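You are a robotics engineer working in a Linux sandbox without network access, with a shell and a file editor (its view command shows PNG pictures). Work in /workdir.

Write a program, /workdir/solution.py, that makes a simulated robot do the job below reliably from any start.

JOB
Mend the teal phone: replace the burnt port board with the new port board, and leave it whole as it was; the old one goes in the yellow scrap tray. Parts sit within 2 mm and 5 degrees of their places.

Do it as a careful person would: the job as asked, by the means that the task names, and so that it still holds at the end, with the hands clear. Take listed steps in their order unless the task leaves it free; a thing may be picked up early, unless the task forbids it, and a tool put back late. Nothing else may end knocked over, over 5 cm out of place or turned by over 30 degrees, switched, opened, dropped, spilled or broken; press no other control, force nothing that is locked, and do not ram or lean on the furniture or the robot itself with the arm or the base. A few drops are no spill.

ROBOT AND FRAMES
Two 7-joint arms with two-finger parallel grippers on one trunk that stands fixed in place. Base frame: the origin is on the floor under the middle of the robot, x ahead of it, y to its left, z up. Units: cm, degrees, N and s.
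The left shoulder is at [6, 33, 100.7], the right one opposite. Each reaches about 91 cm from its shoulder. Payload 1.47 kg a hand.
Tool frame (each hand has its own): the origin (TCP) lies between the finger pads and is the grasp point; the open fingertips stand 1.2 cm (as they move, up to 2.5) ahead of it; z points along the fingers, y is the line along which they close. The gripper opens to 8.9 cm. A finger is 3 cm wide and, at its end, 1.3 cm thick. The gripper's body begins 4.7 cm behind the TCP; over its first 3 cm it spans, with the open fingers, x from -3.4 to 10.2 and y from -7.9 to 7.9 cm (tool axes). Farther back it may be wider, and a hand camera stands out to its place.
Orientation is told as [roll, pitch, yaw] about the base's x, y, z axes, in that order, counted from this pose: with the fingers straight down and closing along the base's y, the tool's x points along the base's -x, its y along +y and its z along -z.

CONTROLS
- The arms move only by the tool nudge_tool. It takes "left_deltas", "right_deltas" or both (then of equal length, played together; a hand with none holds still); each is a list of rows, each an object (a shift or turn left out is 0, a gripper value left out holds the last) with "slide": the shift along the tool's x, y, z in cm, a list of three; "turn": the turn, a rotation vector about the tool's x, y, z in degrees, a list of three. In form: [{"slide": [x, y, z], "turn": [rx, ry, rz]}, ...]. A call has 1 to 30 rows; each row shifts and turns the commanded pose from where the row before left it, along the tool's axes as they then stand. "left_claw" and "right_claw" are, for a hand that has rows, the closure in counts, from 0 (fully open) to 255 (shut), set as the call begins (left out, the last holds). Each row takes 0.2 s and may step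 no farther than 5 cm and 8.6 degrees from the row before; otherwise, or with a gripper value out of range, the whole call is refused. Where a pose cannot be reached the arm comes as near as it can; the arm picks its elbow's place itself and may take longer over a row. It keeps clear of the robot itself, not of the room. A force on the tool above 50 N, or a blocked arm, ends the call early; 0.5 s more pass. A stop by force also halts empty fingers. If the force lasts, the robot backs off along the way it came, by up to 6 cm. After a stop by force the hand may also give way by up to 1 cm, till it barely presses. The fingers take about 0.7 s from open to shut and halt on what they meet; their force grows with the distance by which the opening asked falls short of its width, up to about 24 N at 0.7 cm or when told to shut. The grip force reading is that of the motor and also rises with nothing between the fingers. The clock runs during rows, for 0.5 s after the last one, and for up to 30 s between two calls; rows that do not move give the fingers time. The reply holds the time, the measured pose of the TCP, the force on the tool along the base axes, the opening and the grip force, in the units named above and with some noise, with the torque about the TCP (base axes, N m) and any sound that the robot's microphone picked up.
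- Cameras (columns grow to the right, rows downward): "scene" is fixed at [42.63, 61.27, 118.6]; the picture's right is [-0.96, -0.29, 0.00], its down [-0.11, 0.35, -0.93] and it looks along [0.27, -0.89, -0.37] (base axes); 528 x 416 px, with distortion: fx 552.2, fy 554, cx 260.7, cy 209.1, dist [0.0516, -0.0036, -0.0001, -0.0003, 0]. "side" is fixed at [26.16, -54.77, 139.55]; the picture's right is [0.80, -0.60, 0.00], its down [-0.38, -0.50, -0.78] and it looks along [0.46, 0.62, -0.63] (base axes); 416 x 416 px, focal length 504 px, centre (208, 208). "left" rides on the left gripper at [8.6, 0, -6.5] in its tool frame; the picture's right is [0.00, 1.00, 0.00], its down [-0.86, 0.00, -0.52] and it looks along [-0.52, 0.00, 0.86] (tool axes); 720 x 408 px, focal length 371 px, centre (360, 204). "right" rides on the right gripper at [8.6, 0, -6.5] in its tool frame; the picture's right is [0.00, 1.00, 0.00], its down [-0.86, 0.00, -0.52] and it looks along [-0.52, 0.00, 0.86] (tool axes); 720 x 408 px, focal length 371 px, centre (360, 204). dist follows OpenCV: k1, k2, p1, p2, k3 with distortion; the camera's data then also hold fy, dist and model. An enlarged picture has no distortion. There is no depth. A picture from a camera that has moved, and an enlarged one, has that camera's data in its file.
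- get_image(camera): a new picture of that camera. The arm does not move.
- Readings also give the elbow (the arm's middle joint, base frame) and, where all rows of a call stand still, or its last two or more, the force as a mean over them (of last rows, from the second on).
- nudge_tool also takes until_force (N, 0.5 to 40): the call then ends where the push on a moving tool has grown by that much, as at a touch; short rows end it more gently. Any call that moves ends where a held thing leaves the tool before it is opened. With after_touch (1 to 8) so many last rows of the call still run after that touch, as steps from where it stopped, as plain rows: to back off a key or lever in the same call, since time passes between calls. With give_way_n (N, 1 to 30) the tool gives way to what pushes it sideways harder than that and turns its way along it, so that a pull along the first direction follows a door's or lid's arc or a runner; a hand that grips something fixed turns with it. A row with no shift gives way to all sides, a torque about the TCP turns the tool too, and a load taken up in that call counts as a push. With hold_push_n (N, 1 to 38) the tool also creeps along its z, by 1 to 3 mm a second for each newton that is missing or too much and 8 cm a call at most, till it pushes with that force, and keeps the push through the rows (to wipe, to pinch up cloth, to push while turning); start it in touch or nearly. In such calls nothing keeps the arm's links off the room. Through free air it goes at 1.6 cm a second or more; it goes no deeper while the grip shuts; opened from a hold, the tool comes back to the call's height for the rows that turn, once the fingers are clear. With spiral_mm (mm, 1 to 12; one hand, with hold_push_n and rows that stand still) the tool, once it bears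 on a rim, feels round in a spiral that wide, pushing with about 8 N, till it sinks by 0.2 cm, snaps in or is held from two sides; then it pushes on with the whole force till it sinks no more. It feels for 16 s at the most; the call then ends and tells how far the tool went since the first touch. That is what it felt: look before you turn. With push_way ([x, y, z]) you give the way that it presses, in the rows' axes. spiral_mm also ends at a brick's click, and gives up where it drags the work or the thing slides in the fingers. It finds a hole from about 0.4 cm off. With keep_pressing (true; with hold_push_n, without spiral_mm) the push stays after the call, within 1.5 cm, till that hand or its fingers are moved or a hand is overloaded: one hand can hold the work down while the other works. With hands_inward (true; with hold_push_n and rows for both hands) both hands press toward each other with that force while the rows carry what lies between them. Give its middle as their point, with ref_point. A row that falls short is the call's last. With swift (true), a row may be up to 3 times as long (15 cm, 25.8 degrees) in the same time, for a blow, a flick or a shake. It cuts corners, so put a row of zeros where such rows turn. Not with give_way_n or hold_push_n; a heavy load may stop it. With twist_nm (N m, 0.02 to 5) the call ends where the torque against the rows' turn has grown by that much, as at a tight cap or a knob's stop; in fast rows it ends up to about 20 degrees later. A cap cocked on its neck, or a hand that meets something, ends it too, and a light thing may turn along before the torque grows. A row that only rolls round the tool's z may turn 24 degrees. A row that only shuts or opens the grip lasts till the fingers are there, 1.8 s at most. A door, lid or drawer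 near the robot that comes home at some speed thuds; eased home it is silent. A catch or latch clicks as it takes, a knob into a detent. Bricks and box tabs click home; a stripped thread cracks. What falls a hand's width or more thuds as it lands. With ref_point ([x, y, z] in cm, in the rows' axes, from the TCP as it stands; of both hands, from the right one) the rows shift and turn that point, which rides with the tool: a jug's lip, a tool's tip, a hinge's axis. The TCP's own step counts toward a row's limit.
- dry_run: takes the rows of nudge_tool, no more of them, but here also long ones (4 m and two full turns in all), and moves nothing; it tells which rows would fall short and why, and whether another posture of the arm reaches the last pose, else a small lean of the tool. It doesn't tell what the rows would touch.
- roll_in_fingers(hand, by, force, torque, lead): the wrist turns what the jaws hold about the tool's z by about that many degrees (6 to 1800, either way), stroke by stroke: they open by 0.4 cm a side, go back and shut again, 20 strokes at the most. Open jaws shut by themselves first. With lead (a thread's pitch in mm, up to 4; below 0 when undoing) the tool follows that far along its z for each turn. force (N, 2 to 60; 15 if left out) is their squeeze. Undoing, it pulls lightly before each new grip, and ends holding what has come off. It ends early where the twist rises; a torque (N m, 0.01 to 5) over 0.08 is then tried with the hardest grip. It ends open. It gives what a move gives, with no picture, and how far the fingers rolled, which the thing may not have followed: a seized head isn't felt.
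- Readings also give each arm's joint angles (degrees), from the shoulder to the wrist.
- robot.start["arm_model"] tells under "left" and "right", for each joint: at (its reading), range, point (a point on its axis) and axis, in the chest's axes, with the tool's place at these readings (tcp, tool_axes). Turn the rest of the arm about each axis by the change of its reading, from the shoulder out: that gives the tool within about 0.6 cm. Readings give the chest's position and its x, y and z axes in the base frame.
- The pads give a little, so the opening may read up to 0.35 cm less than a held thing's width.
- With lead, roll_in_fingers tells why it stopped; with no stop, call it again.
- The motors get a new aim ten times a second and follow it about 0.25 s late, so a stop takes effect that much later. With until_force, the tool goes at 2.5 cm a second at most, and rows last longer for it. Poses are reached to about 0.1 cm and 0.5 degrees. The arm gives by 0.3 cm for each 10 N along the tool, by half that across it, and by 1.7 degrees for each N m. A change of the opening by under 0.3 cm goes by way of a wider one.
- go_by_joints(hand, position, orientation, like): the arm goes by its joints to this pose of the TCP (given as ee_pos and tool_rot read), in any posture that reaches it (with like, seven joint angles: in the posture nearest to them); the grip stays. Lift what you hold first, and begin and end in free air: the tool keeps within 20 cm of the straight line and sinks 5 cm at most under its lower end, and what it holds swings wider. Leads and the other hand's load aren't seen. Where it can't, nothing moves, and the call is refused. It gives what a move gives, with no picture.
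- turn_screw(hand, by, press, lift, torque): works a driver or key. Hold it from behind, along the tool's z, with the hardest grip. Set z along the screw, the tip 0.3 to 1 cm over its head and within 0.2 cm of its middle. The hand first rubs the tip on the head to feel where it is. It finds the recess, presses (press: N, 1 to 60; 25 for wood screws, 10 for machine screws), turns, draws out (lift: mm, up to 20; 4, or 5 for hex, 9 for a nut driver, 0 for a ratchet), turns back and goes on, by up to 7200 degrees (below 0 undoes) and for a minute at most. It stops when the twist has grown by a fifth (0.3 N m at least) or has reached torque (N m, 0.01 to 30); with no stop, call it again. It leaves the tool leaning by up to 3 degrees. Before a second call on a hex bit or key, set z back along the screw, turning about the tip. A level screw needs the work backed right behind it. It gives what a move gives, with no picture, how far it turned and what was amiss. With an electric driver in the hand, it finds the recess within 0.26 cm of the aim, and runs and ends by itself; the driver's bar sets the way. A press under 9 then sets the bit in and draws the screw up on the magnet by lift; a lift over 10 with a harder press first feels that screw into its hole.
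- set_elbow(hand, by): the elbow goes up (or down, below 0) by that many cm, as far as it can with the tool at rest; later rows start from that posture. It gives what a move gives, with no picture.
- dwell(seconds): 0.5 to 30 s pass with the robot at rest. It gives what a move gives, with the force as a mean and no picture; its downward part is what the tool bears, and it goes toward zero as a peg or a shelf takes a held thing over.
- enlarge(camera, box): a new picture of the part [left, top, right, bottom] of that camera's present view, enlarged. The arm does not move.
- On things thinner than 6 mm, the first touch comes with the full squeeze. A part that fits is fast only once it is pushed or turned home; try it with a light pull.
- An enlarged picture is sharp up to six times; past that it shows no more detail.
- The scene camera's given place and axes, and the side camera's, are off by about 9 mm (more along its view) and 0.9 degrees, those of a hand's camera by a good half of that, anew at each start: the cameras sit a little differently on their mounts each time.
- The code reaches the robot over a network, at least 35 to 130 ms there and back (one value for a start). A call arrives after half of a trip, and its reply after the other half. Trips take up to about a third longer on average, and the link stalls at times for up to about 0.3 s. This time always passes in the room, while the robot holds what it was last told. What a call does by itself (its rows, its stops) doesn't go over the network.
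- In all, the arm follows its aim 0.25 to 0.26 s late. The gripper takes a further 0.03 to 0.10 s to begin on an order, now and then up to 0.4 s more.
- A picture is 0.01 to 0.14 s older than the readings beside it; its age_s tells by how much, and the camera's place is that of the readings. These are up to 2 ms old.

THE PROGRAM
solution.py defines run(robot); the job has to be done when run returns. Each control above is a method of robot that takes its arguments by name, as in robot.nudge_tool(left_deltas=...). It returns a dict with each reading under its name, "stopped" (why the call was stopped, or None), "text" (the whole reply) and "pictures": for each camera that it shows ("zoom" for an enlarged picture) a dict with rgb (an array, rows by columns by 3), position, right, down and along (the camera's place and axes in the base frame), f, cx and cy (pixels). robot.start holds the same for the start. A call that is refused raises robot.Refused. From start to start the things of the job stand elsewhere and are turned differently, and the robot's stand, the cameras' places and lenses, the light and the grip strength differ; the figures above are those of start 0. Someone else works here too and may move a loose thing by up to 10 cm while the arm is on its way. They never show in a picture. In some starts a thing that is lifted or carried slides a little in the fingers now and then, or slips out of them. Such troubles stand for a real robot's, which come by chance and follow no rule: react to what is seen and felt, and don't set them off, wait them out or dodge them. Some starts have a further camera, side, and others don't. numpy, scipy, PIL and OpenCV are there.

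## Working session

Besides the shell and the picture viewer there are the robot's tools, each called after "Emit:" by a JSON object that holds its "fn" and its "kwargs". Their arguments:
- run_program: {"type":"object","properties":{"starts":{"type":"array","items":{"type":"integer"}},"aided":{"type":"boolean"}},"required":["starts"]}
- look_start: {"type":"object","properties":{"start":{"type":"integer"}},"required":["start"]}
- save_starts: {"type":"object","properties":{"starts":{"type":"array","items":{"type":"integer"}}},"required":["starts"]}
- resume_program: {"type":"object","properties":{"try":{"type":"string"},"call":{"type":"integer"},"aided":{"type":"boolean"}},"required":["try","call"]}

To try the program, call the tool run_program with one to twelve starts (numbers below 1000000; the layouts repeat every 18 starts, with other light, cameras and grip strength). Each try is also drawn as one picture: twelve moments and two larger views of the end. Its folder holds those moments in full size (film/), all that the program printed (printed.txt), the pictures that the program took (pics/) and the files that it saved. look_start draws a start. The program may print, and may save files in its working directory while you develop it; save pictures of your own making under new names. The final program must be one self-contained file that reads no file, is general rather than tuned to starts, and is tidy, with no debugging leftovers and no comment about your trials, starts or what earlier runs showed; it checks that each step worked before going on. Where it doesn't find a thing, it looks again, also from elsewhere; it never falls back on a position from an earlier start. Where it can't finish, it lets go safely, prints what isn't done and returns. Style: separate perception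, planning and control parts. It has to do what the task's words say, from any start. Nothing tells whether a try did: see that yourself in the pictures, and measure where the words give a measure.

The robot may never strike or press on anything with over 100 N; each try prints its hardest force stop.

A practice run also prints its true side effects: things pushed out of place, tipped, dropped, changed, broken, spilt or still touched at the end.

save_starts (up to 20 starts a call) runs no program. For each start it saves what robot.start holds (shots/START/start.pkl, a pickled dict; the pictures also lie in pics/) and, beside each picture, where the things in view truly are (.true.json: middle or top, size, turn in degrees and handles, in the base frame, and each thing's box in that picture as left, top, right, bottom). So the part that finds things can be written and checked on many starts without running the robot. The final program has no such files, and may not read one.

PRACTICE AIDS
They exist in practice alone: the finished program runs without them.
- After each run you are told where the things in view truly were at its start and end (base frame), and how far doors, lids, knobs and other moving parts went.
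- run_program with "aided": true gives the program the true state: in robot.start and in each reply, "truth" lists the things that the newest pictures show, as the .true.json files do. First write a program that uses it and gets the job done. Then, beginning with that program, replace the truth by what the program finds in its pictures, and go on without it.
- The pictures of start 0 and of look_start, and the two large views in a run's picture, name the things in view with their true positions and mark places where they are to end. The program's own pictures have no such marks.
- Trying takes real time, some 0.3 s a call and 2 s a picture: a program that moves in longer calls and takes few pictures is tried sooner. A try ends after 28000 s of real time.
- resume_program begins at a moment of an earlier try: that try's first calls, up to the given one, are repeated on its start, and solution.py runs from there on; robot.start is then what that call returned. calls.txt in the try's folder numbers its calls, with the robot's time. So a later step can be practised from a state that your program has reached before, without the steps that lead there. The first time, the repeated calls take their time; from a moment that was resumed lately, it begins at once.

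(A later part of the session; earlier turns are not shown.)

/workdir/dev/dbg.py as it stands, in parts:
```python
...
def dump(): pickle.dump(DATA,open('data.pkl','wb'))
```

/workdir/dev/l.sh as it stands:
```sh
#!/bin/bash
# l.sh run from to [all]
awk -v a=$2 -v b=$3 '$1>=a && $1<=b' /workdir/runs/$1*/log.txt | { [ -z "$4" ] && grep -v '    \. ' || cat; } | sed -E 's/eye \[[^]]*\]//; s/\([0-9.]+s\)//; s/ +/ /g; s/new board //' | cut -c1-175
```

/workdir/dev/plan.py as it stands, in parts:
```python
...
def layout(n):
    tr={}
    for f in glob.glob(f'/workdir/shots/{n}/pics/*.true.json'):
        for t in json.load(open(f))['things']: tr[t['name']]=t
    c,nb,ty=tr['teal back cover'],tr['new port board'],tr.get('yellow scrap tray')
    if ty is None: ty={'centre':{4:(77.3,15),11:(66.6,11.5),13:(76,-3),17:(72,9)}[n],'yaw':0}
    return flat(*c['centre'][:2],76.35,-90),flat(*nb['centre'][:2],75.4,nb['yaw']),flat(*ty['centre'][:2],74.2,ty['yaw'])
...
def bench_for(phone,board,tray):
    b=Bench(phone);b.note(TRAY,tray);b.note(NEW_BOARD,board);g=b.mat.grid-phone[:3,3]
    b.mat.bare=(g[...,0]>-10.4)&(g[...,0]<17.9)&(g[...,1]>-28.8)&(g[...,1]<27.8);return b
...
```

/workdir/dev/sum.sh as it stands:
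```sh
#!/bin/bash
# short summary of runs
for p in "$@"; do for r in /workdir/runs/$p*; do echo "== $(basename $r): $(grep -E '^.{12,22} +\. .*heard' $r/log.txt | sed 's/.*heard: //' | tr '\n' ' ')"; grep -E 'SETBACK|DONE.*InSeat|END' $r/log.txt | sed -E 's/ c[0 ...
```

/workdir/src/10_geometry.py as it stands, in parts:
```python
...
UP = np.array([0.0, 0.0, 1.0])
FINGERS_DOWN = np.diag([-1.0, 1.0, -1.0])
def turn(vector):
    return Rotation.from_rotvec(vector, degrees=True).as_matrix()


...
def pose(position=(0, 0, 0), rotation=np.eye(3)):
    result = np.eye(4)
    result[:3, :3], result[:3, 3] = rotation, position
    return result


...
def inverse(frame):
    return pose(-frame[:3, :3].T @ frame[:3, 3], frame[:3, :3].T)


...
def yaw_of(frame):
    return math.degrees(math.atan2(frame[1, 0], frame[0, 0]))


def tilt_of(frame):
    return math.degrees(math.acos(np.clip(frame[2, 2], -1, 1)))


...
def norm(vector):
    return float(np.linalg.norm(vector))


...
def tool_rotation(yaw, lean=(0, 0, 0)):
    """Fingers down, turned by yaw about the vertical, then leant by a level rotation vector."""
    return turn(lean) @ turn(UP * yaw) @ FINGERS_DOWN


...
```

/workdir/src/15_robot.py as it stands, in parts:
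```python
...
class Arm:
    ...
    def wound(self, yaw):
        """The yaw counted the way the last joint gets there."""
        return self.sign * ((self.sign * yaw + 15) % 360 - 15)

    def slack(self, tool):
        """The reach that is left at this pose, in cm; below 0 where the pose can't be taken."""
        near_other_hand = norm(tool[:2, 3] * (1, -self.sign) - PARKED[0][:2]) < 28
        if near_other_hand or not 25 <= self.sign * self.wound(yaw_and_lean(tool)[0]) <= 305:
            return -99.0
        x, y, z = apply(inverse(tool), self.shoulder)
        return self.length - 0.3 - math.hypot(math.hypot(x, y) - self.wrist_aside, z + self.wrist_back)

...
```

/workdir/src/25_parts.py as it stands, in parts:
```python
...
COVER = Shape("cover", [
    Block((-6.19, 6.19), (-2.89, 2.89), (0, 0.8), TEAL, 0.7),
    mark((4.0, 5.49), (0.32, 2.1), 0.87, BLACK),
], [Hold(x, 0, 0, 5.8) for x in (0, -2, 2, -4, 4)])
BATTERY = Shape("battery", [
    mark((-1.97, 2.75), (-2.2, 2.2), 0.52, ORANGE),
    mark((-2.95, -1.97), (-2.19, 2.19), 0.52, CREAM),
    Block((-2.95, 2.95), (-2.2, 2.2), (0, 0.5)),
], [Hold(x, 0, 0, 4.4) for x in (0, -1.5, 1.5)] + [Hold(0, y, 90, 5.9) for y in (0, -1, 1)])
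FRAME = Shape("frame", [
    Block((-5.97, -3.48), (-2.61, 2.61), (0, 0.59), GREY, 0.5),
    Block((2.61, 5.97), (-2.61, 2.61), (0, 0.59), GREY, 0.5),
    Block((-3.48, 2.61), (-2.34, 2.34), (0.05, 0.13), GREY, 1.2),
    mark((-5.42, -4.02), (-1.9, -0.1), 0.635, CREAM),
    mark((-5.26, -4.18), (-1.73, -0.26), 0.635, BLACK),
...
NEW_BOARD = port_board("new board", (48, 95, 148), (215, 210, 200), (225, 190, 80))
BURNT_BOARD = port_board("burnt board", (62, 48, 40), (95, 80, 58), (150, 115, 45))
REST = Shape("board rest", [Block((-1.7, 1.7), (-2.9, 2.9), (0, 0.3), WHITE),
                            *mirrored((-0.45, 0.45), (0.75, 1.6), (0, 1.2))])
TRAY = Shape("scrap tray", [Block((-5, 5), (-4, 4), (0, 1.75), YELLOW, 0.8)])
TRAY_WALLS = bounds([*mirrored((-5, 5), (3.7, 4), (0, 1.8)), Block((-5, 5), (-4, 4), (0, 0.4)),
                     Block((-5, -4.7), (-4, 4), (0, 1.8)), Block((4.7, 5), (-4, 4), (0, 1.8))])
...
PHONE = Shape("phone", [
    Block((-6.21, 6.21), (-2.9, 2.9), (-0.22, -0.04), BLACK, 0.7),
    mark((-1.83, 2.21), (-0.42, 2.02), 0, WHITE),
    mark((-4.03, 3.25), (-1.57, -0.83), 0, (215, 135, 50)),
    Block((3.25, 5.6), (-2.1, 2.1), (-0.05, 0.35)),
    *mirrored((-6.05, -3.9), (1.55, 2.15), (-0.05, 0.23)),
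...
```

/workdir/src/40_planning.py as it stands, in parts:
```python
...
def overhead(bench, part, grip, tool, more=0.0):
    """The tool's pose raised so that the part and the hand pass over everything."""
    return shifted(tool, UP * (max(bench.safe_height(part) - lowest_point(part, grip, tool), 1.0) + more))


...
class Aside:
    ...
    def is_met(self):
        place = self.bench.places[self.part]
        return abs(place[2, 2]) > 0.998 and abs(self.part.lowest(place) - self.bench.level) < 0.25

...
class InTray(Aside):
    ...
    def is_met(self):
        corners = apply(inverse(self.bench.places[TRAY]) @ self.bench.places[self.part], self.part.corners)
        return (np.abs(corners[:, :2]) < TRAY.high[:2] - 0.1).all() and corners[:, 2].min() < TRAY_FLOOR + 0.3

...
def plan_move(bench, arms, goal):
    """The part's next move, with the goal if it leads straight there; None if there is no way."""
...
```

```bash
cd /workdir; dev/sum.sh 041; dev/l.sh 041_start24 0 340
```

```text
== 041_start18: pop pop pop snap snap snap 
 207.3 new board [ 0.02 -0.07 0.03 0. -0. 0.05] 
 238.6 frame [ 0.02 -0.02 0.03 0. 0. -0.03] 
 273.2 battery [ 0.03 -0.04 0.01 0. -0. 0.47] 
 301.3 cover [ 0. -0.02 0.03 0. 0. -0.33] 
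 324.4 END real 351 cpu 16
== 041_start23: pop pop pop snap snap snap 
 215.3 new board [-0.01 0.01 0.02 0. -0. 0.2 ] 
 247.7 frame [-0.01 -0.02 0. 0. 0. -0.17] 
 285.9 battery [ 0.01 0.01 0.01 0. 0. -0.04] 
 332.1 cover [ 0.01 -0. -0.02 0. 0. 0.68] 
 350.3 END real 355 cpu 17
== 041_start24: pop pop pop 
 279.6 new board [ 0.04 0.01 0.1 0. 0. -0.14] 
 293.1 SETBACK in advance the fingers missed the part
 313.2 new board [ 0.03 0.05 0.04 -0. 0. -0.14] 
 325.0 SETBACK in advance the part slipped out of the fingers
 597.2 END real 587 cpu 52
== 041_start30: pop pop pop snap snap snap 
 268.1 new board [-0.01 -0.03 0.02 0. 0. -0.27] 
 315.8 frame [ 0.01 0.01 0.05 0. 0. -0.28] 
 350.5 battery [ 0.02 -0.01 0.01 0. -0. -0.1 ] 
 378.9 cover [-0.01 0.02 0.01 -0. 0. -0.1 ] 
 407.1 END real 397 cpu 18
== 041_start33: pop pop pop snap snap snap 
 268.6 new board [ 0.07 0.03 0.03 0. 0. -0.15] 
 317.9 frame [ 0.01 0.01 0. -0. -0. 0.16] 
 352.5 battery [ 0. 0. -0.01 0. -0. 0.58] 
 382.5 cover [-0.02 0.01 -0.01 -0. -0. -0.02] 
 410.6 END real 406 cpu 18
== 041_start34: pop pop pop snap snap snap 
 258.9 new board [ 0.07 0. -0.05 0. 0. 0.08] 
 288.8 frame [ 0.04 -0. -0.06 0. -0. -0.13] 
 342.3 battery [ 0.06 -0.01 -0.05 -0. -0. 0.54] 
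 371.7 cover [ 0.01 0. -0.02 0. 0. -0.01] 
 401.1 END real 379 cpu 19
 0.0 c0 p0 scan cover 10 0.63 [67.32 0.76 76. ] y-90.0 t0.0 | 0.41 [100.78 -11.41 74. ] y180.0 t0.0 | 0.37 [62.76 -7.6 82. ] y-90.0 t0.0 
 6.4 c1 p0 go_to right (34, 42, 103, 90) 
 8.7 c2 p0 go_to left (52, 20, 100, 90) 
 12.5 c4 p1 identify cover q0.88 [68.26 1.2 76.83] y-89.9 t0.0 
 38.2 c20 p9 calibrate_eye cover n9 q0.85 [68. 0.98 76.35] y-90.1 t0.0 
 45.6 c24 p11 scan scrap tray 1 0.70 [ 74.46 -11.94 74.2 ] y15.0 t0.0 
 45.6 c24 p11 scan 3 0.27 [ 61.09 -20.44 75.4 ] y-165.0 t0.0 | 0.16 [ 59.94 -18.13 75.4 ] y-150.0 t0.0 | 0.12 [ 61.55 -22.74 75.4 ] y0.0 t0.0 
 45.6 c24 p11 plan_move cover Aside Aside left w5.8 cost 2 tool [68. 0.98 78.57] yaw 270 lean [ 0. -0.] -> [68. 19.98 74.2 ] y-90.1 t0.0 
 75.1 c40 p14 identify cover q0.78 [68.08 19.89 74.18] y-90.2 t0.0 
 75.1 c40 p14 advance DONE cover Aside 
 75.1 c40 p14 plan_move battery Aside Aside left w4.4 cost 2 tool [68. 1.39 78.94] yaw 270 lean [ 0. -0.] -> [61. 0.98 74.2 ] y179.9 t0.0 
 82.2 c44 p16 plan_move battery Aside Aside left w4.4 cost 2 tool [68. 1.39 78.94] yaw 270 lean [ 0. -0.] -> [61. 2.98 74.2 ] y179.9 t0.0 
 110.6 c61 p19 identify battery q0.87 [60.91 3.04 74.17] y179.6 t0.0 
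 110.6 c61 p19 advance DONE battery Aside 
 110.6 c61 p19 plan_move frame Aside Aside left w5.2 cost 9 tool [67.99 -3.38 78.83] yaw 270 lean [-7. 0.] -> [61. -6.02 74.2 ] y-90.1 t0.0 
 115.5 c65 p21 plan_move frame Aside Aside left w5.2 cost 9 tool [67.99 -3.38 78.83] yaw 270 lean [-7. 0.] -> [61. -6.02 74.2 ] y-90.1 t0.0 
 141.5 c82 p24 identify frame q0.82 [60.95 -6.01 74.21] y-90.4 t0.0 
 141.5 c82 p24 advance DONE frame Aside 
 148.5 c84 p24 go_to left (34, 42, 103, 90) 
 150.9 c85 p24 go_to right (52, 20, 100, 90) 
 154.6 c87 p25 identify frame q0.87 [61.35 -5.79 73.27] y-90.4 t0.0 
 178.2 c103 p33 calibrate_eye frame n9 q0.85 [60.93 -5.99 74.24] y-90.2 t0.0 
 188.2 c109 p36 identify scrap tray q0.78 [ 74.6 -12.16 74.2 ] y22.3 t0.0 
 188.2 c109 p36 plan_move burnt board InTray InTray right w1.6 cost 9 tool [68.04 5.95 79.08] yaw -180 lean [-0. -7.] -> [ 74.6 -12.16 74.6 ] y-67.7 t0.0 
 202.6 c120 p37 fit scrap tray q0.68 [-0.13 -0.03 -0.05] 
 216.3 c130 p40 identify burnt board q0.76 [ 74.51 -12.08 74.69] y-67.6 t0.0 
 216.3 c130 p40 advance DONE burnt board InTray 
 224.5 c136 p43 identify q0.87 [ 61.03 -20.46 75.48] y23.4 t0.0 
 224.5 c136 p43 plan_move InSeat InSeat right w1.6 cost 9 tool [ 61.02 -20.43 78.21] yaw -67 lean [6. 3.] -> [68.01 5.95 76.35] y-90.1 t0.0 
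 230.1 c138 p44 fit q0.74 [0. 0. 0.03] 
 255.3 c156 p44 feel_round [68.09 5.98 79.18] F [-0.4, 0.3, 1.0] 
 255.3 c156 p44 seat clicked False miss [0.05 0.03 0.06] 
 264.6 c164 p47 identify q0.86 [68.02 5.95 76.47] y-90.0 t0.0 
 264.6 c164 p47 plan_move InSeat InSeat left w0.0 cost 15 tool [68.02 5.95 79.35] yaw 165 lean [ 0. -0.] -> [68.01 5.95 76.35] y-90.1 t0.0 
 270.2 c166 p47 go_to right (34, 42, 103, 90) 
 272.0 c167 p47 go_to left (52, 20, 100, 90) 
 279.6 c173 p50 identify q0.75 [68.02 5.91 76.44] y-90.3 t0.0 
 279.6 c173 p50 advance DONE InSeat [ 0.04 0.01 0.1 0. 0. -0.14] 
 279.6 c173 p50 plan_move frame InSeat InSeat left w5.2 cost 9 tool [ 60.93 -10.37 76.69] yaw 270 lean [-7. 0.] -> [68. 0.98 76.35] y-90.1 t0.0 
 285.6 c175 p51 fit frame q0.87 [-0.07 0.01 0.02] 
 293.1 c180 p51 SETBACK in advance the fingers missed the part
 302.9 c187 p54 identify frame q0.83 [ 60.11 -10.02 74.17] y-88.0 t0.0 
 302.9 c187 p54 advance DONE frame Aside 
 313.2 c193 p57 identify q0.87 [68.06 5.92 76.38] y-90.3 t0.0 
 313.2 c193 p57 advance DONE InSeat [ 0.03 0.05 0.04 -0. 0. -0.14] 
 313.2 c193 p57 plan_move frame InSeat InSeat left w5.2 cost 9 tool [ 60.27 -14.38 76.65] yaw 272 lean [-7. -0.] -> [68. 0.98 76.35] y-90.1 t0.0 
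 315.9 c195 p58 fit frame q0.87 [-0.03 0.04 -0.01] 
 325.0 c200 p58 SETBACK in advance the part slipped out of the fingers
 331.5 c205 p60 scan frame 6 0.36 [63.04 -5.69 75.99] y90.0 t180.0 | 0.36 [54.34 -4.96 76.94] y90.0 t180.0 | 0.32 [54.34 3.01 76.94] y90.0 t180.0 
```

View /workdir/runs/041_start24/film.png

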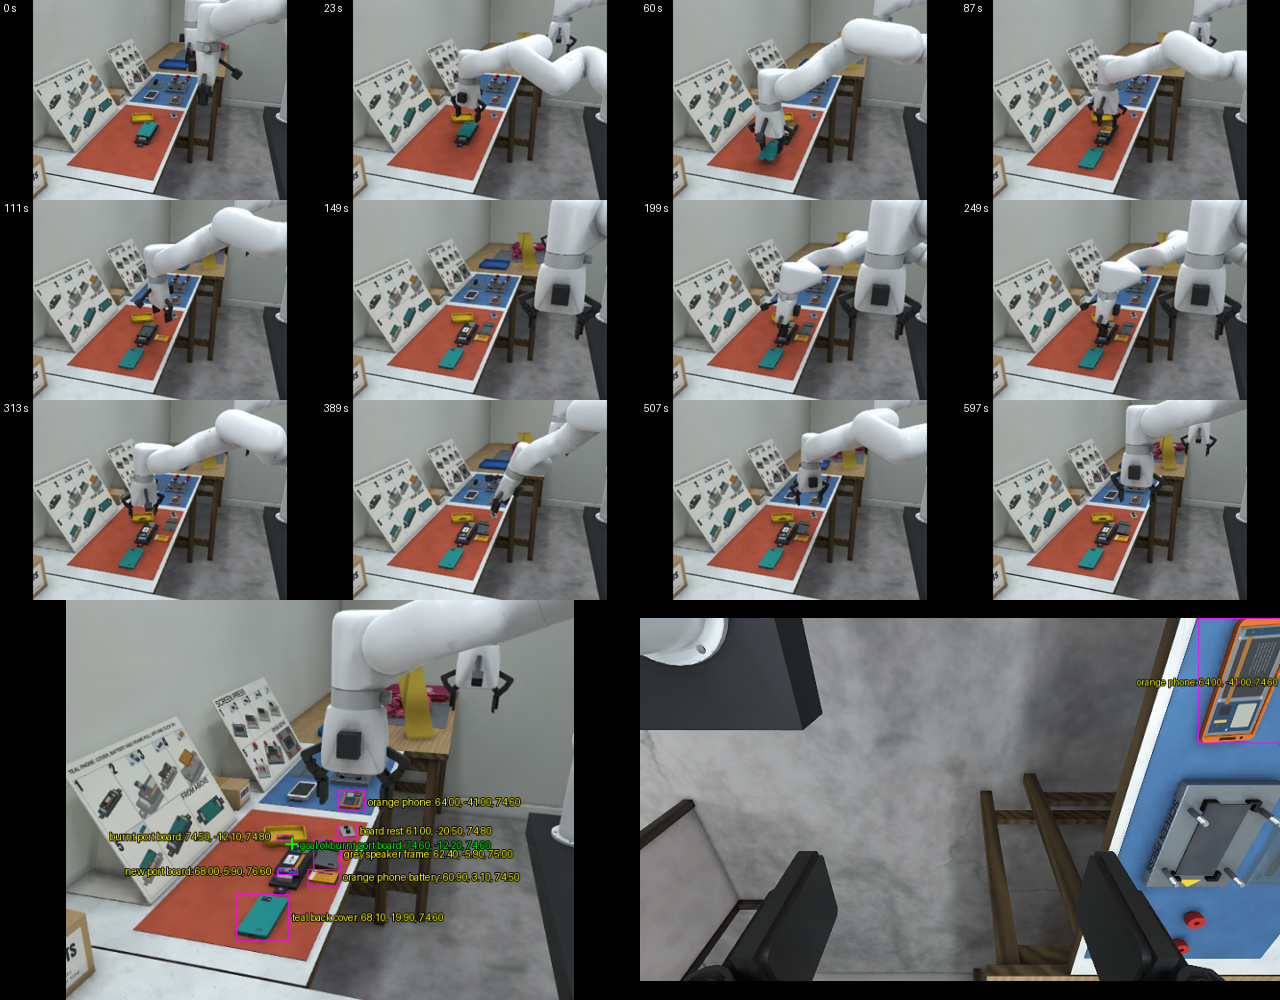

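```bash
cd /workdir; dev/l.sh 041_start24 279 332 all; dev/l.sh 041_start24 332 600 | cut -c1-150; cat dev/show.py
```

```text
 279.6 c172 p49 . l 8 [67.89, 6.87, 86.41] [0.2, -8.0, 105.2] F [-0.3, -1.2, -0.4] w 8.9 0.0 
 279.6 c173 p50 identify q0.75 [68.02 5.91 76.44] y-90.3 t0.0 
 279.6 c173 p50 advance DONE InSeat [ 0.04 0.01 0.1 0. 0. -0.14] 
 279.6 c173 p50 plan_move frame InSeat InSeat left w5.2 cost 9 tool [ 60.93 -10.37 76.69] yaw 270 lean [-7. 0.] -> [68. 0.98 76.35] y-90.1 t0.0 
 285.6 c174 p50 . l 24 [61.29, -10.27, 80.68] [-0.1, -6.9, -90.2] F [0.0, 0.7, -0.4] w 6.15 0.0 
 285.6 c175 p51 fit frame q0.87 [-0.07 0.01 0.02] 
 288.5 c176 p51 . l 11 [61.07, -10.31, 77.33] [-0.1, -6.9, -90.4] F [0.6, -0.6, 0.6] w 6.15 0.0 
 289.6 c177 p51 . l 3 [61.12, -10.24, 76.55] [-0.1, -6.9, -90.3] F [-0.8, -0.3, 0.3] w 6.15 0.1 
 290.4 c178 p51 . l 1 [61.0, -10.35, 76.69] [0.0, -6.9, -90.2] F [-1.0, 0.1, 1.2] w 6.15 0.1 
 291.8 c179 p51 . l 3 [61.01, -10.41, 76.81] [-0.1, -7.0, -90.2] F [1.4, -0.9, 1.7] w 4.48 0.2 
 293.1 c180 p51 . l 3 [61.0, -10.32, 76.65] [-0.1, -7.0, -90.2] F [-0.2, 0.2, -0.3] w 6.17 0.1 
 293.1 c180 p51 SETBACK in advance the fingers missed the part
 295.1 c181 p51 . l 7 [61.1, -10.37, 82.44] [-0.1, -7.0, -90.2] F [-0.2, -0.4, -0.1] w 6.17 0.1 
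 297.4 c182 p51 . l 9 [62.2, -4.93, 88.42] [0.0, -7.8, -134.6] F [0.6, -0.5, -0.1] w 8.88 0.2 
 299.3 c184 p52 . l 6 [57.26, -9.98, 87.61] [0.2, 22.2, -134.5] F [0.0, 0.2, -0.1] w 8.88 0.1 
 302.9 c186 p53 . l 15 [60.25, -4.54, 88.5] [-0.1, -7.9, -59.8] F [0.4, 0.5, 0.0] w 8.88 0.1 
 302.9 c187 p54 identify frame q0.83 [ 60.11 -10.02 74.17] y-88.0 t0.0 
 302.9 c187 p54 advance DONE frame Aside 
 307.8 c188 p54 . l 13 [67.5, 5.43, 86.45] [-0.1, -8.1, -134.9] F [-0.2, 0.2, -0.2] w 8.88 0.0 
 310.0 c190 p55 . l 8 [65.25, 1.18, 84.93] [0.2, 22.0, -119.8] F [0.9, 0.8, -0.3] w 8.88 0.1 
 313.2 c192 p56 . l 13 [68.4, 5.26, 86.51] [0.0, -8.0, -59.8] F [0.7, 0.2, 0.9] w 8.88 0.0 
 313.2 c193 p57 identify q0.87 [68.06 5.92 76.38] y-90.3 t0.0 
 313.2 c193 p57 advance DONE InSeat [ 0.03 0.05 0.04 -0. 0. -0.14] 
 313.2 c193 p57 plan_move frame InSeat InSeat left w5.2 cost 9 tool [ 60.27 -14.38 76.65] yaw 272 lean [-7. -0.] -> [68. 0.98 76.35] y-90.1 t0.0 
 315.9 c194 p57 . l 8 [60.56, -14.42, 80.53] [0.1, -6.9, -87.8] F [-0.1, 0.0, -0.6] w 6.14 0.0 
 315.9 c195 p58 fit frame q0.87 [-0.03 0.04 -0.01] 
 318.8 c196 p58 . l 11 [60.25, -14.39, 77.38] [0.1, -7.0, -87.8] F [0.3, 0.0, -0.2] w 6.14 0.1 
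 319.9 c197 p58 . l 3 [60.29, -14.47, 76.55] [0.1, -6.9, -87.8] F [-0.3, -0.2, 0.5] w 6.14 0.1 
 321.3 c198 p58 . l 3 [60.3, -14.46, 76.65] [0.2, -6.9, -87.8] F [-0.3, -0.2, 0.4] w 5.23 27.7 
 323.0 c199 p58 . l 6 [60.38, -14.39, 80.01] [0.1, -6.9, -87.8] F [-0.8, 0.3, 0.2] w 5.23 27.6 
 325.0 c200 p58 . l 6 [68.12, -3.6, 79.94] [0.2, -7.0, -89.8] F [1.0, 0.1, -0.3] w 4.4 0.0 stopped in row 6 (left hand): the held thing left the tool; 
 325.0 c200 p58 SETBACK in advance the part slipped out of the fingers
 326.4 c201 p58 . l 4 [68.08, -3.52, 82.51] [0.2, -7.0, -89.8] F [0.8, 0.4, 0.0] w 4.4 0.0 
 330.1 c202 p58 . l 16 [62.73, -3.19, 89.04] [0.1, 21.7, 180.0] F [0.7, -0.7, 0.0] w 8.88 0.0 
 331.5 c204 p59 . l 4 [62.89, 4.65, 89.04] [0.1, 21.7, -180.0] F [0.4, 0.0, 0.9] w 8.88 0.1 
 331.5 c205 p60 scan frame 6 0.36 [63.04 -5.69 75.99] y90.0 t180.0 | 0.36 [54.34 -4.96 76.94] y90.0 t180.0 | 0.32 [54.34 3.01 76.94] y90.0 t180.0 
 341.4 c211 p63 identify frame q0.82 [62.66 -5.77 74.71] y-77.9 t11.3 
 341.4 c211 p63 plan_move frame Aside NoneType left w0.0 cost 0 tool [62.02 -5.94 77.68] yaw 165 lean [ 3. -11.] -> [60.78 -6.46 74.14] y-77.9 t0.0 
 348.4 c215 p65 plan_move frame Aside NoneType left w0.0 cost 0 tool [62.02 -5.94 77.68] yaw 165 lean [ 3. -11.] -> [60.78 -6.46 74.14] y-77.9 t0.0 
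 351.2 c217 p66 fit frame q0.86 [-0.01 0.01 -0.2 ] 
 367.1 c227 p69 identify frame q0.90 [62.62 -5.81 74.69] y-78.2 t11.3 
 367.1 c227 p69 plan_move frame Aside NoneType left w0.0 cost 0 tool [61.98 -5.95 77.66] yaw 165 lean [ 2. -11.] -> [60.62 -5.81 74.17] y-78.3 t0.0 
 373.4 c231 p71 plan_move frame Aside NoneType left w0.0 cost 0 tool [61.98 -5.95 77.66] yaw 165 lean [ 2. -11.] -> [60.62 -5.81 74.17] y-78.3 t0.0 
 376.1 c233 p72 fit frame q0.92 [-0.02 0.02 -0.06] 
 391.4 c243 p75 identify frame q0.90 [62.6 -5.82 74.72] y-78.4 t11.2 
 391.4 c243 p75 plan_move frame Aside NoneType left w0.0 cost 0 tool [61.97 -5.97 77.69] yaw 165 lean [ 3. -11.] -> [60.6 -5.82 74.18] y-78.5 t0.0 
 397.6 c247 p77 plan_move frame Aside NoneType left w0.0 cost 0 tool [61.97 -5.97 77.69] yaw 165 lean [ 3. -11.] -> [60.6 -5.82 74.18] y-78.5 t0.0 
 400.4 c249 p78 fit frame q0.85 [ 0.01 0.03 -0.02] 
 415.7 c259 p81 identify frame q0.90 [62.6 -5.85 74.7 ] y-78.6 t11.2 
 415.7 c259 p81 plan_move frame Aside NoneType left w0.0 cost 0 tool [61.97 -6. 77.67] yaw 165 lean [ 3. -11.] -> [60.6 -5.85 74.15] y-78.7 t0.0 
 421.8 c263 p83 plan_move frame Aside NoneType left w0.0 cost 0 tool [61.97 -6. 77.67] yaw 165 lean [ 3. -11.] -> [60.6 -5.85 74.15] y-78.7 t0.0 
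 424.5 c265 p84 fit frame q0.88 [-0.04 -0.01 -0.14] 
 439.8 c275 p87 identify frame q0.89 [62.57 -5.87 74.7 ] y-78.8 t11.2 
 439.8 c275 p87 plan_move frame Aside NoneType left w0.0 cost 0 tool [61.94 -6.02 77.67] yaw 165 lean [ 3. -11.] -> [60.57 -5.87 74.15] y-78.8 t0.0 
 445.9 c279 p89 plan_move frame Aside NoneType left w0.0 cost 0 tool [61.94 -6.02 77.67] yaw 165 lean [ 3. -11.] -> [60.57 -5.87 74.15] y-78.8 t0.0 
 448.6 c281 p90 fit frame q0.86 [-0.01 -0. -0.25] 
 463.9 c291 p93 identify frame q0.91 [62.53 -5.85 74.68] y-79.0 t11.1 
 463.9 c291 p93 plan_move frame Aside NoneType left w0.0 cost 0 tool [61.91 -5.99 77.66] yaw 165 lean [ 2. -11.] -> [60.53 -5.85 74.16] y-79.0 t0.0 
 470.0 c295 p95 plan_move frame Aside NoneType left w0.0 cost 0 tool [61.91 -5.99 77.66] yaw 165 lean [ 2. -11.] -> [60.53 -5.85 74.16] y-79.0 t0.0 
 472.8 c297 p96 fit frame q0.91 [-0.01 0.01 -0.05] 
 488.0 c307 p99 identify frame q0.89 [62.51 -5.88 74.7 ] y-79.2 t11.0 
 488.0 c307 p99 plan_move frame Aside NoneType left w0.0 cost 0 tool [61.9 -6.02 77.67] yaw 165 lean [ 3. -11.] -> [60.51 -5.88 74.15] y-79.3 t0.0 
 494.6 c311 p101 plan_move frame Aside NoneType left w0.0 cost 0 tool [61.9 -6.02 77.67] yaw 165 lean [ 3. -11.] -> [60.51 -5.88 74.15] y-79.3 t0.0 
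 497.5 c313 p102 fit frame q0.85 [ 0.01 0.02 -0.14] 
 513.0 c323 p105 identify frame q0.89 [62.53 -5.9 74.69] y-79.3 t11.0 
 513.0 c323 p105 plan_move frame Aside NoneType left w0.0 cost 0 tool [61.91 -6.04 77.66] yaw 165 lean [ 2. -11.] -> [60.53 -5.9 74.14] y-79.4 t0.0 
 519.1 c327 p107 plan_move frame Aside NoneType left w0.0 cost 0 tool [61.91 -6.04 77.66] yaw 165 lean [ 2. -11.] -> [60.53 -5.9 74.14] y-79.4 t0.0 
 521.8 c329 p108 fit frame q0.89 [-0.02 -0.01 -0.19] 
 537.2 c339 p111 identify frame q0.95 [62.49 -5.89 74.67] y-79.5 t10.8 
 537.2 c339 p111 plan_move frame Aside NoneType left w0.0 cost 0 tool [61.88 -6.02 77.64] yaw 165 lean [ 2. -11.] -> [60.49 -5.89 74.15] y-79.5 t0.0 
 543.2 c343 p113 plan_move frame Aside NoneType left w0.0 cost 0 tool [61.88 -6.02 77.64] yaw 165 lean [ 2. -11.] -> [60.49 -5.89 74.15] y-79.5 t0.0 
 546.0 c345 p114 fit frame q0.92 [ 0. 0.02 -0.03] 
 561.7 c355 p117 identify frame q0.92 [62.49 -5.91 74.67] y-79.6 t10.8 
 561.7 c355 p117 plan_move frame Aside NoneType left w0.0 cost 0 tool [61.88 -6.04 77.65] yaw 165 lean [ 2. -11.] -> [60.49 -5.91 74.15] y-79.6 t0.0 
 568.0 c359 p119 plan_move frame Aside NoneType left w0.0 cost 0 tool [61.88 -6.04 77.65] yaw 165 lean [ 2. -11.] -> [60.49 -5.91 74.15] y-79.6 t0.0 
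 570.9 c361 p120 fit frame q0.93 [-0.01 0.02 -0.1 ] 
 586.3 c371 p123 identify frame q0.90 [62.47 -5.91 74.67] y-79.9 t10.9 
 586.3 c371 p123 plan_move frame Aside NONE 
 593.1 c375 p125 plan_move frame Aside NONE 
 597.2 c376 p125 go_to left (52, 20, 100, 90) 
 597.2 c376 p125 END real 587 cpu 52
from geo import *
P=pics(sys.argv[1]);ims=[]
w=int(sys.argv[2])
for p in sys.argv[3:]:
    im=cv2.resize(loadpic(P[int(p)])['rgb'],(1440//w,816//w),interpolation=cv2.INTER_AREA);cv2.putText(im,p,(4,16),0,.6,(255,255,0),2);ims.append(im)
save(ims,w)
```

```bash
cd /workdir; dev/l.sh 041_start24 348 368 all; cd dev; python3 show.py 041_start24 2 61 62 63 66
```

```text
 348.4 c214 p64 . l 5 [67.49, 6.94, 100.85] [0.0, 21.9, -179.9] F [-0.3, -0.4, 0.4] w 8.88 0.1 
 348.4 c215 p65 plan_move frame Aside NoneType left w0.0 cost 0 tool [62.02 -5.94 77.68] yaw 165 lean [ 3. -11.] -> [60.78 -6.46 74.14] y-77.9 t0.0 
 351.2 c216 p65 . l 8 [62.52, -5.9, 81.09] [0.0, -0.3, 165.0] F [0.2, -0.2, 0.0] w 8.88 0.2 
 351.2 c217 p66 fit frame q0.86 [-0.01 0.01 -0.2 ] 
 352.8 c218 p66 . l 5 [62.5, -5.85, 79.34] [0.0, -0.2, 165.0] F [0.5, 0.0, 1.3] w 0.0 20.1 
 355.0 c219 p66 . l 7 [62.56, -5.79, 77.52] [0.0, -0.2, 165.0] F [0.1, 0.0, 0.2] w 0.0 20.3 stopped in row 7 (left hand): the force on the tool changed 
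 356.9 c220 p66 . l 7 [60.74, -6.48, 77.2] [0.0, -0.2, 165.0] F [0.0, 0.1, 0.1] w 0.0 19.9 
 358.9 c221 p66 . l 7 [60.7, -6.58, 82.45] [0.0, -0.2, 165.0] F [0.8, 0.6, 0.6] w 0.0 19.9 
 361.0 c222 p66 . l 8 [60.42, -5.78, 88.39] [0.0, 2.1, 120.1] F [0.0, 0.3, 0.0] w 8.88 0.0 
 363.9 c224 p67 . l 11 [55.49, -4.99, 87.42] [0.1, 21.6, 165.0] F [0.1, 0.1, 1.0] w 8.88 0.1 
 367.1 c226 p68 . l 13 [61.93, -5.22, 88.28] [0.0, -8.1, -135.3] F [0.2, 0.6, 0.1] w 8.88 0.2 
 367.1 c227 p69 identify frame q0.90 [62.62 -5.81 74.69] y-78.2 t11.3 
 367.1 c227 p69 plan_move frame Aside NoneType left w0.0 cost 0 tool [61.98 -5.95 77.66] yaw 165 lean [ 2. -11.] -> [60.62 -5.81 74.17] y-78.3 t0.0 
```

View /workdir/pics/a.png

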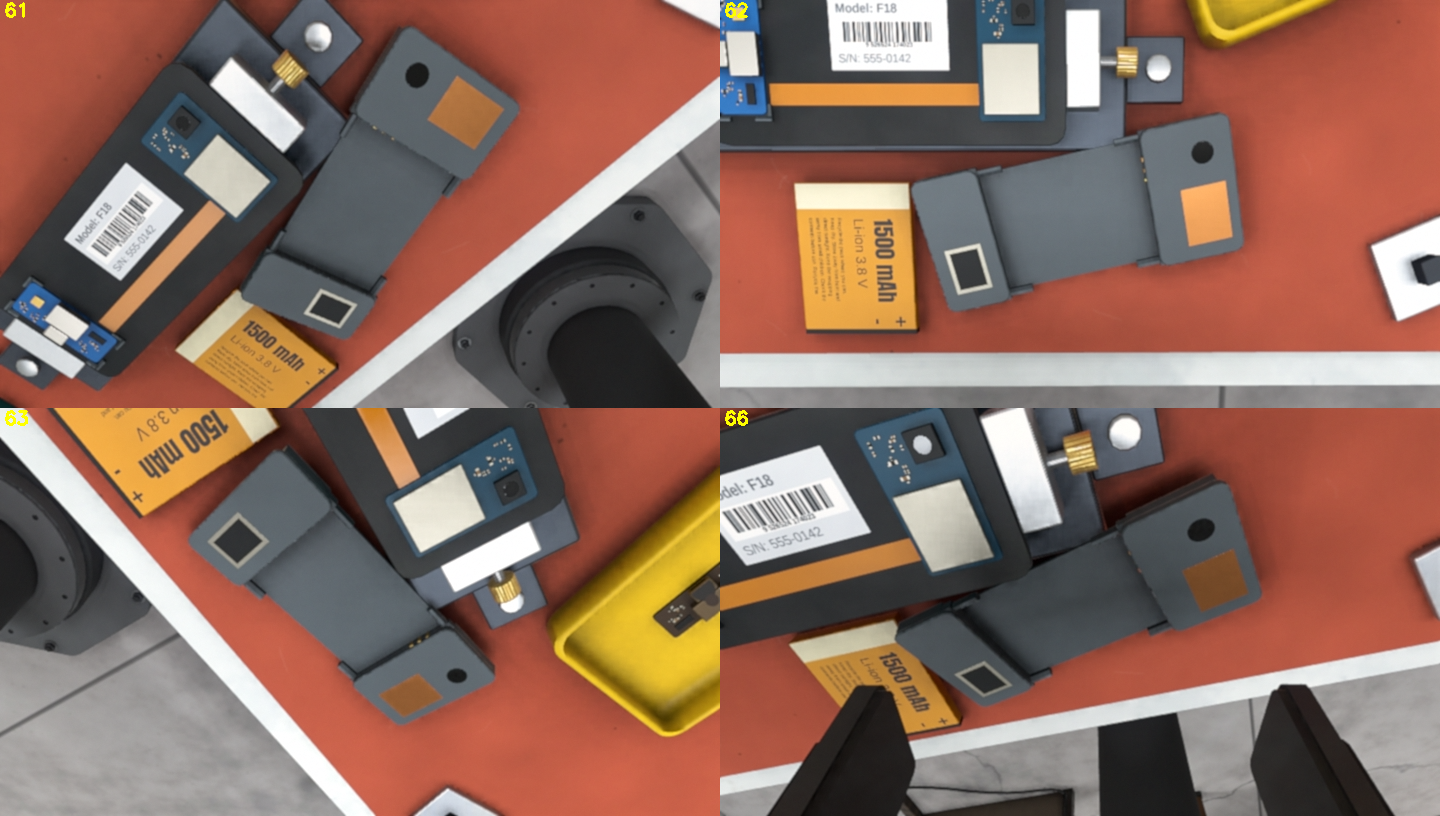

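```bash
cd /workdir; cat dev/plan2.py; cat dev/ed.py; cat dev/t16.py | head -30; ls dev; grep -h -B3 'left the tool' runs/03[3-6]*/log.txt runs/041*/log.txt | grep '    \.' | cut -c1-130 | tail -24
```

```text
__name__='x';exec(open('/workdir/dev/plan.py').read())
rng=np.random.default_rng(int(sys.argv[1]))
for n in list(range(18))*int(sys.argv[2]):
    ph,bo,ty=layout(n);ph=shifted(ph,(*rng.normal(0,.05,2),0))
    b=bench_for(ph,bo,ty)
    if len(sys.argv)>3:
        th=[TRAY,NEW_BOARD][rng.integers(2)]
        for _ in range(100):
            a=rng.uniform(0,6.28);pl=shifted(b.places[th],rng.uniform(4,10)*np.array([math.cos(a),math.sin(a),0]))
            bx=TRAY.boxes if th is TRAY else REST.boxes;fr=shifted(pl,UP*(74.3-pl[2,3]))
            if -6<pl[0,3]-ph[0,3]<13 and not any(boxes_meet(fr,bx,*o) for o in [(b.phone,PHONE.boxes),(b.places[REST],REST.boxes) if th is TRAY else (b.places[TRAY],TRAY.boxes)]): b.note(th,pl);break
    g=b.mat.grid-ph[:3,3];e=rng.uniform(0,.9,4)
    b.mat.bare=(g[...,0]>-10.6+e[0])&(g[...,0]<18-e[1])&(g[...,1]>-29+e[2])&(g[...,1]<28-e[3])
    t=time.time();print(n,*play(b),'%.0fs'%(time.time()-t),*([th.name,b.places[TRAY][:2,3].round(),b.places[REST][:2,3].round()] if len(sys.argv)>3 else []),flush=True)
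def sub(p,a,b):
    import glob
    p=glob.glob(f'/workdir/src/{p}*')[0]
    s=open(p).read();assert s.count(a)==1,(p,a,s.count(a));open(p,'w').write(s.replace(a,b))
def between(p,a,b,new):
    import glob
    p=glob.glob(f'/workdir/src/{p}*')[0]
    s=open(p).read();i=s.index(a);j=s.index(b,i) if b else len(s);open(p,'w').write(s[:i]+new+s[j:])
from geo import *
exec(open('/workdir/dev/plan.py').read().replace("__name__=='__main__'","0"))
def load(folder,call=None):
    S=pickle.load(open(f'/workdir/runs/{folder}/states.pkl','rb'));d=pickle.loads(S[call or max(S)])
    T={s.name:s for s in (COVER,BATTERY,FRAME,NEW_BOARD,BURNT_BOARD,TRAY,REST)}
    b=Bench(d['phone']);b.fast={T[k] for k in d['fast']};b.places={T[k]:v for k,v in d['places'].items()};b.mat.bare=d['bare'];return b,[EYE(*h[1]) for h in d['hands']]
if __name__=='__main__':
    b,_=load('039_start1');b.places[NEW_BOARD]=flat(61.32,-7.26,74.66,-23.9)
    for k,v in b.places.items(): print(k.name,ps(v))
    r=reach_test(b,NEW_BOARD)
    for m in (0,.3):
        print([(x,y,t) for x in np.arange(-3,3.1,.5) for y in np.arange(-3,3.1,.5) for t in range(0,180,15) if r(A[1],flat(63.7+x,-7.1+y,74.66,t),margin=m)][:20])
cal0.py
cal1.py
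col.py
dbg.py
ds.py
ed.py
err12.npy
ex1.py
ex2.py
ex3.py
full.sh
geo.py
kin.py
l.sh
lay.py
lib.py
log.py
mk.sh
mont.py
plan.py
plan2.py
q.py
show.py
slip.py
sum.sh
t1.py
t10.py
t11.py
t12.py
t13.py
t14.py
t15.py
t16.py
t2.py
t3.py
t4.py
t5.py
t6.py
t7.py
t8.py
t9.py
 150.6 c92 p27     . r 1 [57.98, 1.02, 79.02] [-0.2, 0.1, 179.9] F [-0.2, -0.8, -0.3] w 2.62 0.0 
 152.4 c93 p27     . r 3 [57.99, 0.98, 79.06] [0.1, 0.1, -180.0] F [-0.3, -0.8, 1.5] w 1.6 14.1 
 153.4 c94 p27     . r 2 [57.91, 1.01, 79.97] [0.2, 0.2, -180.0] F [0.4, 0.0, 0.7] w 1.6 14.1 
 155.3 c95 p27     . r 5 [67.76, -3.74, 80.06] [0.1, 0.2, -173.6] F [0.6, 0.4, 0.2] w 1.25 0.1 stopped in row 5 (right hand): the 
 322.2 c188 p55     . l 2 [66.98, 11.96, 76.62] [-0.1, 0.1, 89.7] F [-0.1, 0.1, -0.6] w 5.41 0.2 
 324.2 c189 p55     . l 3 [66.98, 11.98, 76.61] [-0.2, 0.1, 90.2] F [0.1, -0.3, -0.7] w 4.39 28.3 
 326.0 c190 p55     . l 6 [67.05, 11.98, 79.98] [-0.1, 0.1, 90.2] F [-0.6, -0.5, -0.5] w 4.39 26.9 
 328.0 c191 p55     . l 6 [57.83, 1.19, 79.94] [-0.2, 0.1, 90.2] F [0.2, 0.0, 0.5] w 3.59 0.2 stopped in row 6 (left hand): the he
 226.3 c138 p39     . r 3 [52.77, -26.32, 76.32] [-0.1, 0.3, -90.2] F [0.0, -0.3, 0.4] w 6.2 0.1 
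 227.7 c139 p39     . r 3 [52.83, -26.23, 76.46] [0.0, 0.3, -90.2] F [0.0, 0.1, 2.9] w 5.23 22.4 
 229.5 c140 p39     . r 6 [52.78, -26.21, 79.55] [-0.1, 0.3, -90.2] F [-0.1, 0.0, 0.2] w 5.23 22.3 
 231.5 c141 p39     . r 8 [57.13, -10.63, 79.56] [-0.2, 0.4, -90.0] F [-1.4, 1.5, -0.4] w 4.41 0.0 stopped in row 8 (right hand): 
 319.9 c197 p58     . l 3 [60.29, -14.47, 76.55] [0.1, -6.9, -87.8] F [-0.3, -0.2, 0.5] w 6.14 0.1 
 321.3 c198 p58     . l 3 [60.3, -14.46, 76.65] [0.2, -6.9, -87.8] F [-0.3, -0.2, 0.4] w 5.23 27.7 
 323.0 c199 p58     . l 6 [60.38, -14.39, 80.01] [0.1, -6.9, -87.8] F [-0.8, 0.3, 0.2] w 5.23 27.6 
 325.0 c200 p58     . l 6 [68.12, -3.6, 79.94] [0.2, -7.0, -89.8] F [1.0, 0.1, -0.3] w 4.4 0.0 stopped in row 6 (left hand): the h
```

```bash
cd /workdir; cat dev/plan.py; cat dev/geo.py | head -40; python3 -c "import mujoco" ; python3 -c "import pybullet"
```

```text
exec(open('/workdir/dev/geo.py').read())
def layout(n):
    tr={}
    for f in glob.glob(f'/workdir/shots/{n}/pics/*.true.json'):
        for t in json.load(open(f))['things']: tr[t['name']]=t
    c,nb,ty=tr['teal back cover'],tr['new port board'],tr.get('yellow scrap tray')
    if ty is None: ty={'centre':{4:(77.3,15),11:(66.6,11.5),13:(76,-3),17:(72,9)}[n],'yaw':0}
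    return flat(*c['centre'][:2],76.35,-90),flat(*nb['centre'][:2],75.4,nb['yaw']),flat(*ty['centre'][:2],74.2,ty['yaw'])
st=pickle.load(open('/workdir/shots/3/start.pkl','rb'));A=[Arm(st,'left'),Arm(st,'right')]
def bench_for(phone,board,tray):
    b=Bench(phone);b.note(TRAY,tray);b.note(NEW_BOARD,board);g=b.mat.grid-phone[:3,3]
    b.mat.bare=(g[...,0]>-10.4)&(g[...,0]<17.9)&(g[...,1]>-28.8)&(g[...,1]<27.8);return b
def play(b,verbose=False):
    out=[];w=max(A,key=lambda a:a.slack(pose(b.phone[:3,3],tool_rotation(180))));sw=0
    for G,p in ((Aside,COVER),(Aside,BATTERY),(Aside,FRAME),(InTray,BURNT_BOARD),(InSeat,NEW_BOARD),(InSeat,FRAME),(InSeat,BATTERY),(InSeat,COVER)):
        g=G(b,p)
        for k in range(5):
            if g.is_met(): break
            m=plan_move(b,{a:15*(a is not w) for a in A},g)
            if m is None or k==4: return out+['FAIL '+p.name]
            t=[pl@inverse(m.grip.in_hand) for pl in (b.places[p],m.target)]
            w=m.arm;b.places[p]=m.target;b.fast.discard(p)
            lean=max(norm(yaw_and_lean(x)[1]) for x in t)
            out.append('%s%s%s'%(p.name[:2],w.side[0].upper(),'(%.0f,%.0f)'%tuple(m.target[:2,3]) if G is Aside or not m.goal else '')+('' if m.goal else '*')+('/%.0f'%lean if lean>1 else '')+('~%.1f'%s if (s:=min(w.slack(x) for x in t))<1.5 else '')+('!' if p in(NEW_BOARD,BURNT_BOARD) and m.grip.width>2 else '')+('D' if not m.grip.width else ''))
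            if m.goal and G is InSeat and p is not NEW_BOARD: b.fast.add(p)
    return out
if __name__=='__main__':
  for n in map(int,sys.argv[1:]) if sys.argv[1:] else range(18):
    t=time.time();print(n,*play(bench_for(*layout(n))),'%.0fs'%(time.time()-t),flush=True)
import json,glob,sys,pickle,time
for f in sorted(glob.glob('/workdir/src/[1-4]*.py')): exec(open(f).read())
np.set_printoptions(suppress=True,precision=3,linewidth=170)
def loadpic(f):
    p=json.load(open(f[:-4]+'.json'));p={k:(np.array(v) if isinstance(v,list) else v) for k,v in p.items()}
    p['rgb']=cv2.imread(f)[:,:,::-1].copy();return p
def pics(run): return [None]+[f for f in sorted(glob.glob(f'/workdir/runs/{run}/pics/*.png')) if '/000_' not in f]
def draw(v,shape,place,span=.1):
    e=find_edges(v,shape,place,span);im=np.ascontiguousarray(v.rgb.astype('u1'))
    px=v.project(place,shape.points[e.index])[0];g=edge_gaps(e,shape,place)[0]
    for p,f,d in zip(px,e.found,g): cv2.circle(im,(int(p[0]*16),int(p[1]*16)),24,(0,255,0) if f and abs(d)<.03 else ((255,255,0) if f else (255,0,255)),-1,cv2.LINE_AA,4)
    return im
def save(ims,cols,name='a'):
    ims=list(ims)+[ims[0]*0]*(-len(ims)%cols)
    cv2.imwrite(f'/workdir/pics/{name}.png',np.vstack([np.hstack(ims[i:i+cols]) for i in range(0,len(ims),cols)])[:,:,::-1])
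def dims(shape,pairs,span=.12):
    "refit each block's faces; pairs = (view, place)"
    rows=[]
    for v,place in pairs:
        e=find_edges(v,shape,place,span);g,J=edge_gaps(e,shape,place)
        rows+=[(i,gg,j[:3],f) for i,gg,j,f in zip(e.index,g,J,e.found)]
    owner=np.concatenate([np.full(len(outline(B,min(.3,shape.radius/16))[0])*(1+(B.z[0]!=B.z[1])),b) for b,B in enumerate(shape.blocks)])
    for b,B in enumerate(shape.blocks):
        A=[];y=[];n=0
        for i,g,j,f in rows:
            if owner[i]!=b: continue
            n+=1
            if not f: continue
            a=np.zeros(6);o=shape.outward[i];ax=int(abs(o[1])>.5);a[2*ax+int(o[ax]>0)]=j[ax];a[4+int(shape.face[i]>0)]=j[2];A.append(a);y.append(-g)
        if not A: continue
        A=np.array(A);y=np.array(y);x=np.zeros(6)
        for s in (.1,.05,.03,.02,.02):
            w=s*s/(s*s+(A@x-y)**2)**2;x=np.linalg.solve(A.T*w@A+np.eye(6)/.05**2,A.T*w@y)
        print('  ',b,(np.array(B[:3]).ravel()+x).round(3),'d',x.round(2),'found %.2f in %.2f res %.3f'%(len(y)/n,(abs(A@x-y)<.03).sum()/n,np.median(abs(A@x-y))))
def campose(p):
    u,_,vt=np.linalg.svd(np.c_[p['right'],p['down'],p['along']]);return pose(p['position'],u@vt)
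def GV(f,eye,op=8.9):
    p=loadpic(f) if isinstance(f,str) else f
    return View(p,campose(p)@inverse(CAMERA_MOUNT),eye,op)
def EYE(*e):Traceback (most recent call last):
  File "<string>", line 1, in <module>
    import pybullet
ModuleNotFoundError: No module named 'pybullet'
```

```bash
cd /workdir; python3 -c "import mujoco; print(mujoco.__version__)"
```

```text
3.10.0
```

```bash
cd /workdir; cat > dev/fall.py <<'E'
"my own rough model: where parts land when they fall along a carry"
__name__='x';exec(open('/workdir/dev/plan.py').read())
import mujoco,copy
MASS={COVER:.012,BATTERY:.03,FRAME:.015,NEW_BOARD:.004,BURNT_BOARD:.004,TRAY:.05,REST:.03}
def q(R): x,y,z,w=Rotation.from_matrix(R).as_quat();return '%g %g %g %g'%(w,x,y,z)
def v(a): return ' '.join('%g'%(k/100) for k in a)
def geoms(boxes,m=None):
    vol=np.prod(boxes[:,1]-boxes[:,0],axis=1)
    return ''.join('<geom type="box" pos="%s" size="%s" %s/>'%(v(b.mean(0)),v((b[1]-b[0])/2),'mass="%g"'%(m*w/vol.sum()) if m else '') for b,w in zip(boxes,vol))
def world(b,free,extra=''):
    s='<mujoco><option timestep="0.001" cone="elliptic" impratio="3"/><default><geom friction="0.6 0.002 0.0001" solref="0.004 1" solimp="0.95 0.99 0.0003"/></default><worldbody><geom type="plane" size="2 2 1" pos="0 0 %g"/>'%(b.level/100)
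    s+='<body pos="%s" quat="%s">%s</body>'%(v(b.phone[:3,3]),q(b.phone[:3,:3]),geoms(PHONE.boxes))
    for t,p in b.places.items():
        s+='<body name="%s" pos="%s" quat="%s">%s%s</body>'%(t.name,v(p[:3,3]),q(p[:3,:3]),'<freejoint/>'*(t in free),geoms(TRAY_WALLS if t is TRAY else t.boxes,MASS[t]))
    m=mujoco.MjModel.from_xml_string(s+extra+'</worldbody></mujoco>');return m,mujoco.MjData(m)
def read(m,d,t): k=d.body(t.name);return pose(k.xpos*100,k.xmat.reshape(3,3).copy())
def fall(b,part,place,vel,spin):
    b.places[part]=place;m,d=world(b,{part});d.qvel[:3]=np.array(vel)/100;d.qvel[3:6]=spin
    mujoco.mj_step(m,d,900);b.places[part]=read(m,d,part)
def clone(b):
    c=copy.copy(b);c.places=dict(b.places);c.fast=set(b.fast);c.failed_grips=[];return c
def cases(n,rng,per):
    b=bench_for(*layout(n));w=max(A,key=lambda a:a.slack(pose(b.phone[:3,3],tool_rotation(180))))
    for G,p in ((Aside,COVER),(Aside,BATTERY),(Aside,FRAME),(InTray,BURNT_BOARD),(InSeat,NEW_BOARD),(InSeat,FRAME),(InSeat,BATTERY),(InSeat,COVER)):
        g=G(b,p)
        while not g.is_met():
            m=plan_move(b,{a:15*(a is not w) for a in A},g);w=m.arm;b.fast.discard(p)
            ends=[overhead(b,p,m.grip,pl@inverse(m.grip.in_hand)) for pl in (b.places[p],m.target)]
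            ys=[w.wound(yaw_of(e@pose(rotation=FINGERS_DOWN))) for e in ends];way=ends[1][:3,3]-ends[0][:3,3];T=max(norm(way)/14,abs(ys[1]-ys[0])/41)
            for s in rng.uniform(0,1,per):
                c=clone(b);t=pose(ends[0][:3,3]+s*way,turn(UP*s*(ys[1]-ys[0]))@ends[0][:3,:3])
                fall(c,p,t@m.grip.in_hand,way/T*rng.uniform(.5,1.1),rng.normal(0,1.5,3))
                yield n,G.__name__,p.name,A.index(w),c.phone,{k.name:x for k,x in c.places.items()},[k.name for k in c.fast]
            b.places[p]=m.target
            if m.goal and G is InSeat and p is not NEW_BOARD: b.fast.add(p)
SH={s.name:s for s in MASS}
def rebuild(case):
    n,G,p,w,phone,places,fast=case;b=bench_for(*layout(n));b.places={SH[k]:x for k,x in places.items()};b.fast={SH[k] for k in fast}
    return b,globals()[G](b,SH[p]),A[w]
if sys.argv[1:]==['make']:
    rng=np.random.default_rng(0);C=[c for n in range(18) for c in cases(n,rng,4)];pickle.dump(C,open('/workdir/dev/falls.pkl','wb'));print(len(C))
    for name in SH:
        t=np.array([tilt_of(c[5][name]) for c in C if c[2]==name])
        if len(t): print(name,len(t),np.histogram(t,[0,3,8,15,25,40,60,120,181])[0])
E
time python3 dev/fall.py make
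```

```text
584
cover 144 [76 11 18 19 11  9  0  0]
battery 144 [45 23 24 26 17  9  0  0]
frame 144 [41 26 43 27  6  1  0  0]
new board 80 [43  6  6  8  6  8  1  2]
burnt board 72 [39  4  4  5 12  2  1  5]
real	1m12.261s
user	1m12.168s
sys	0m0.198s
```

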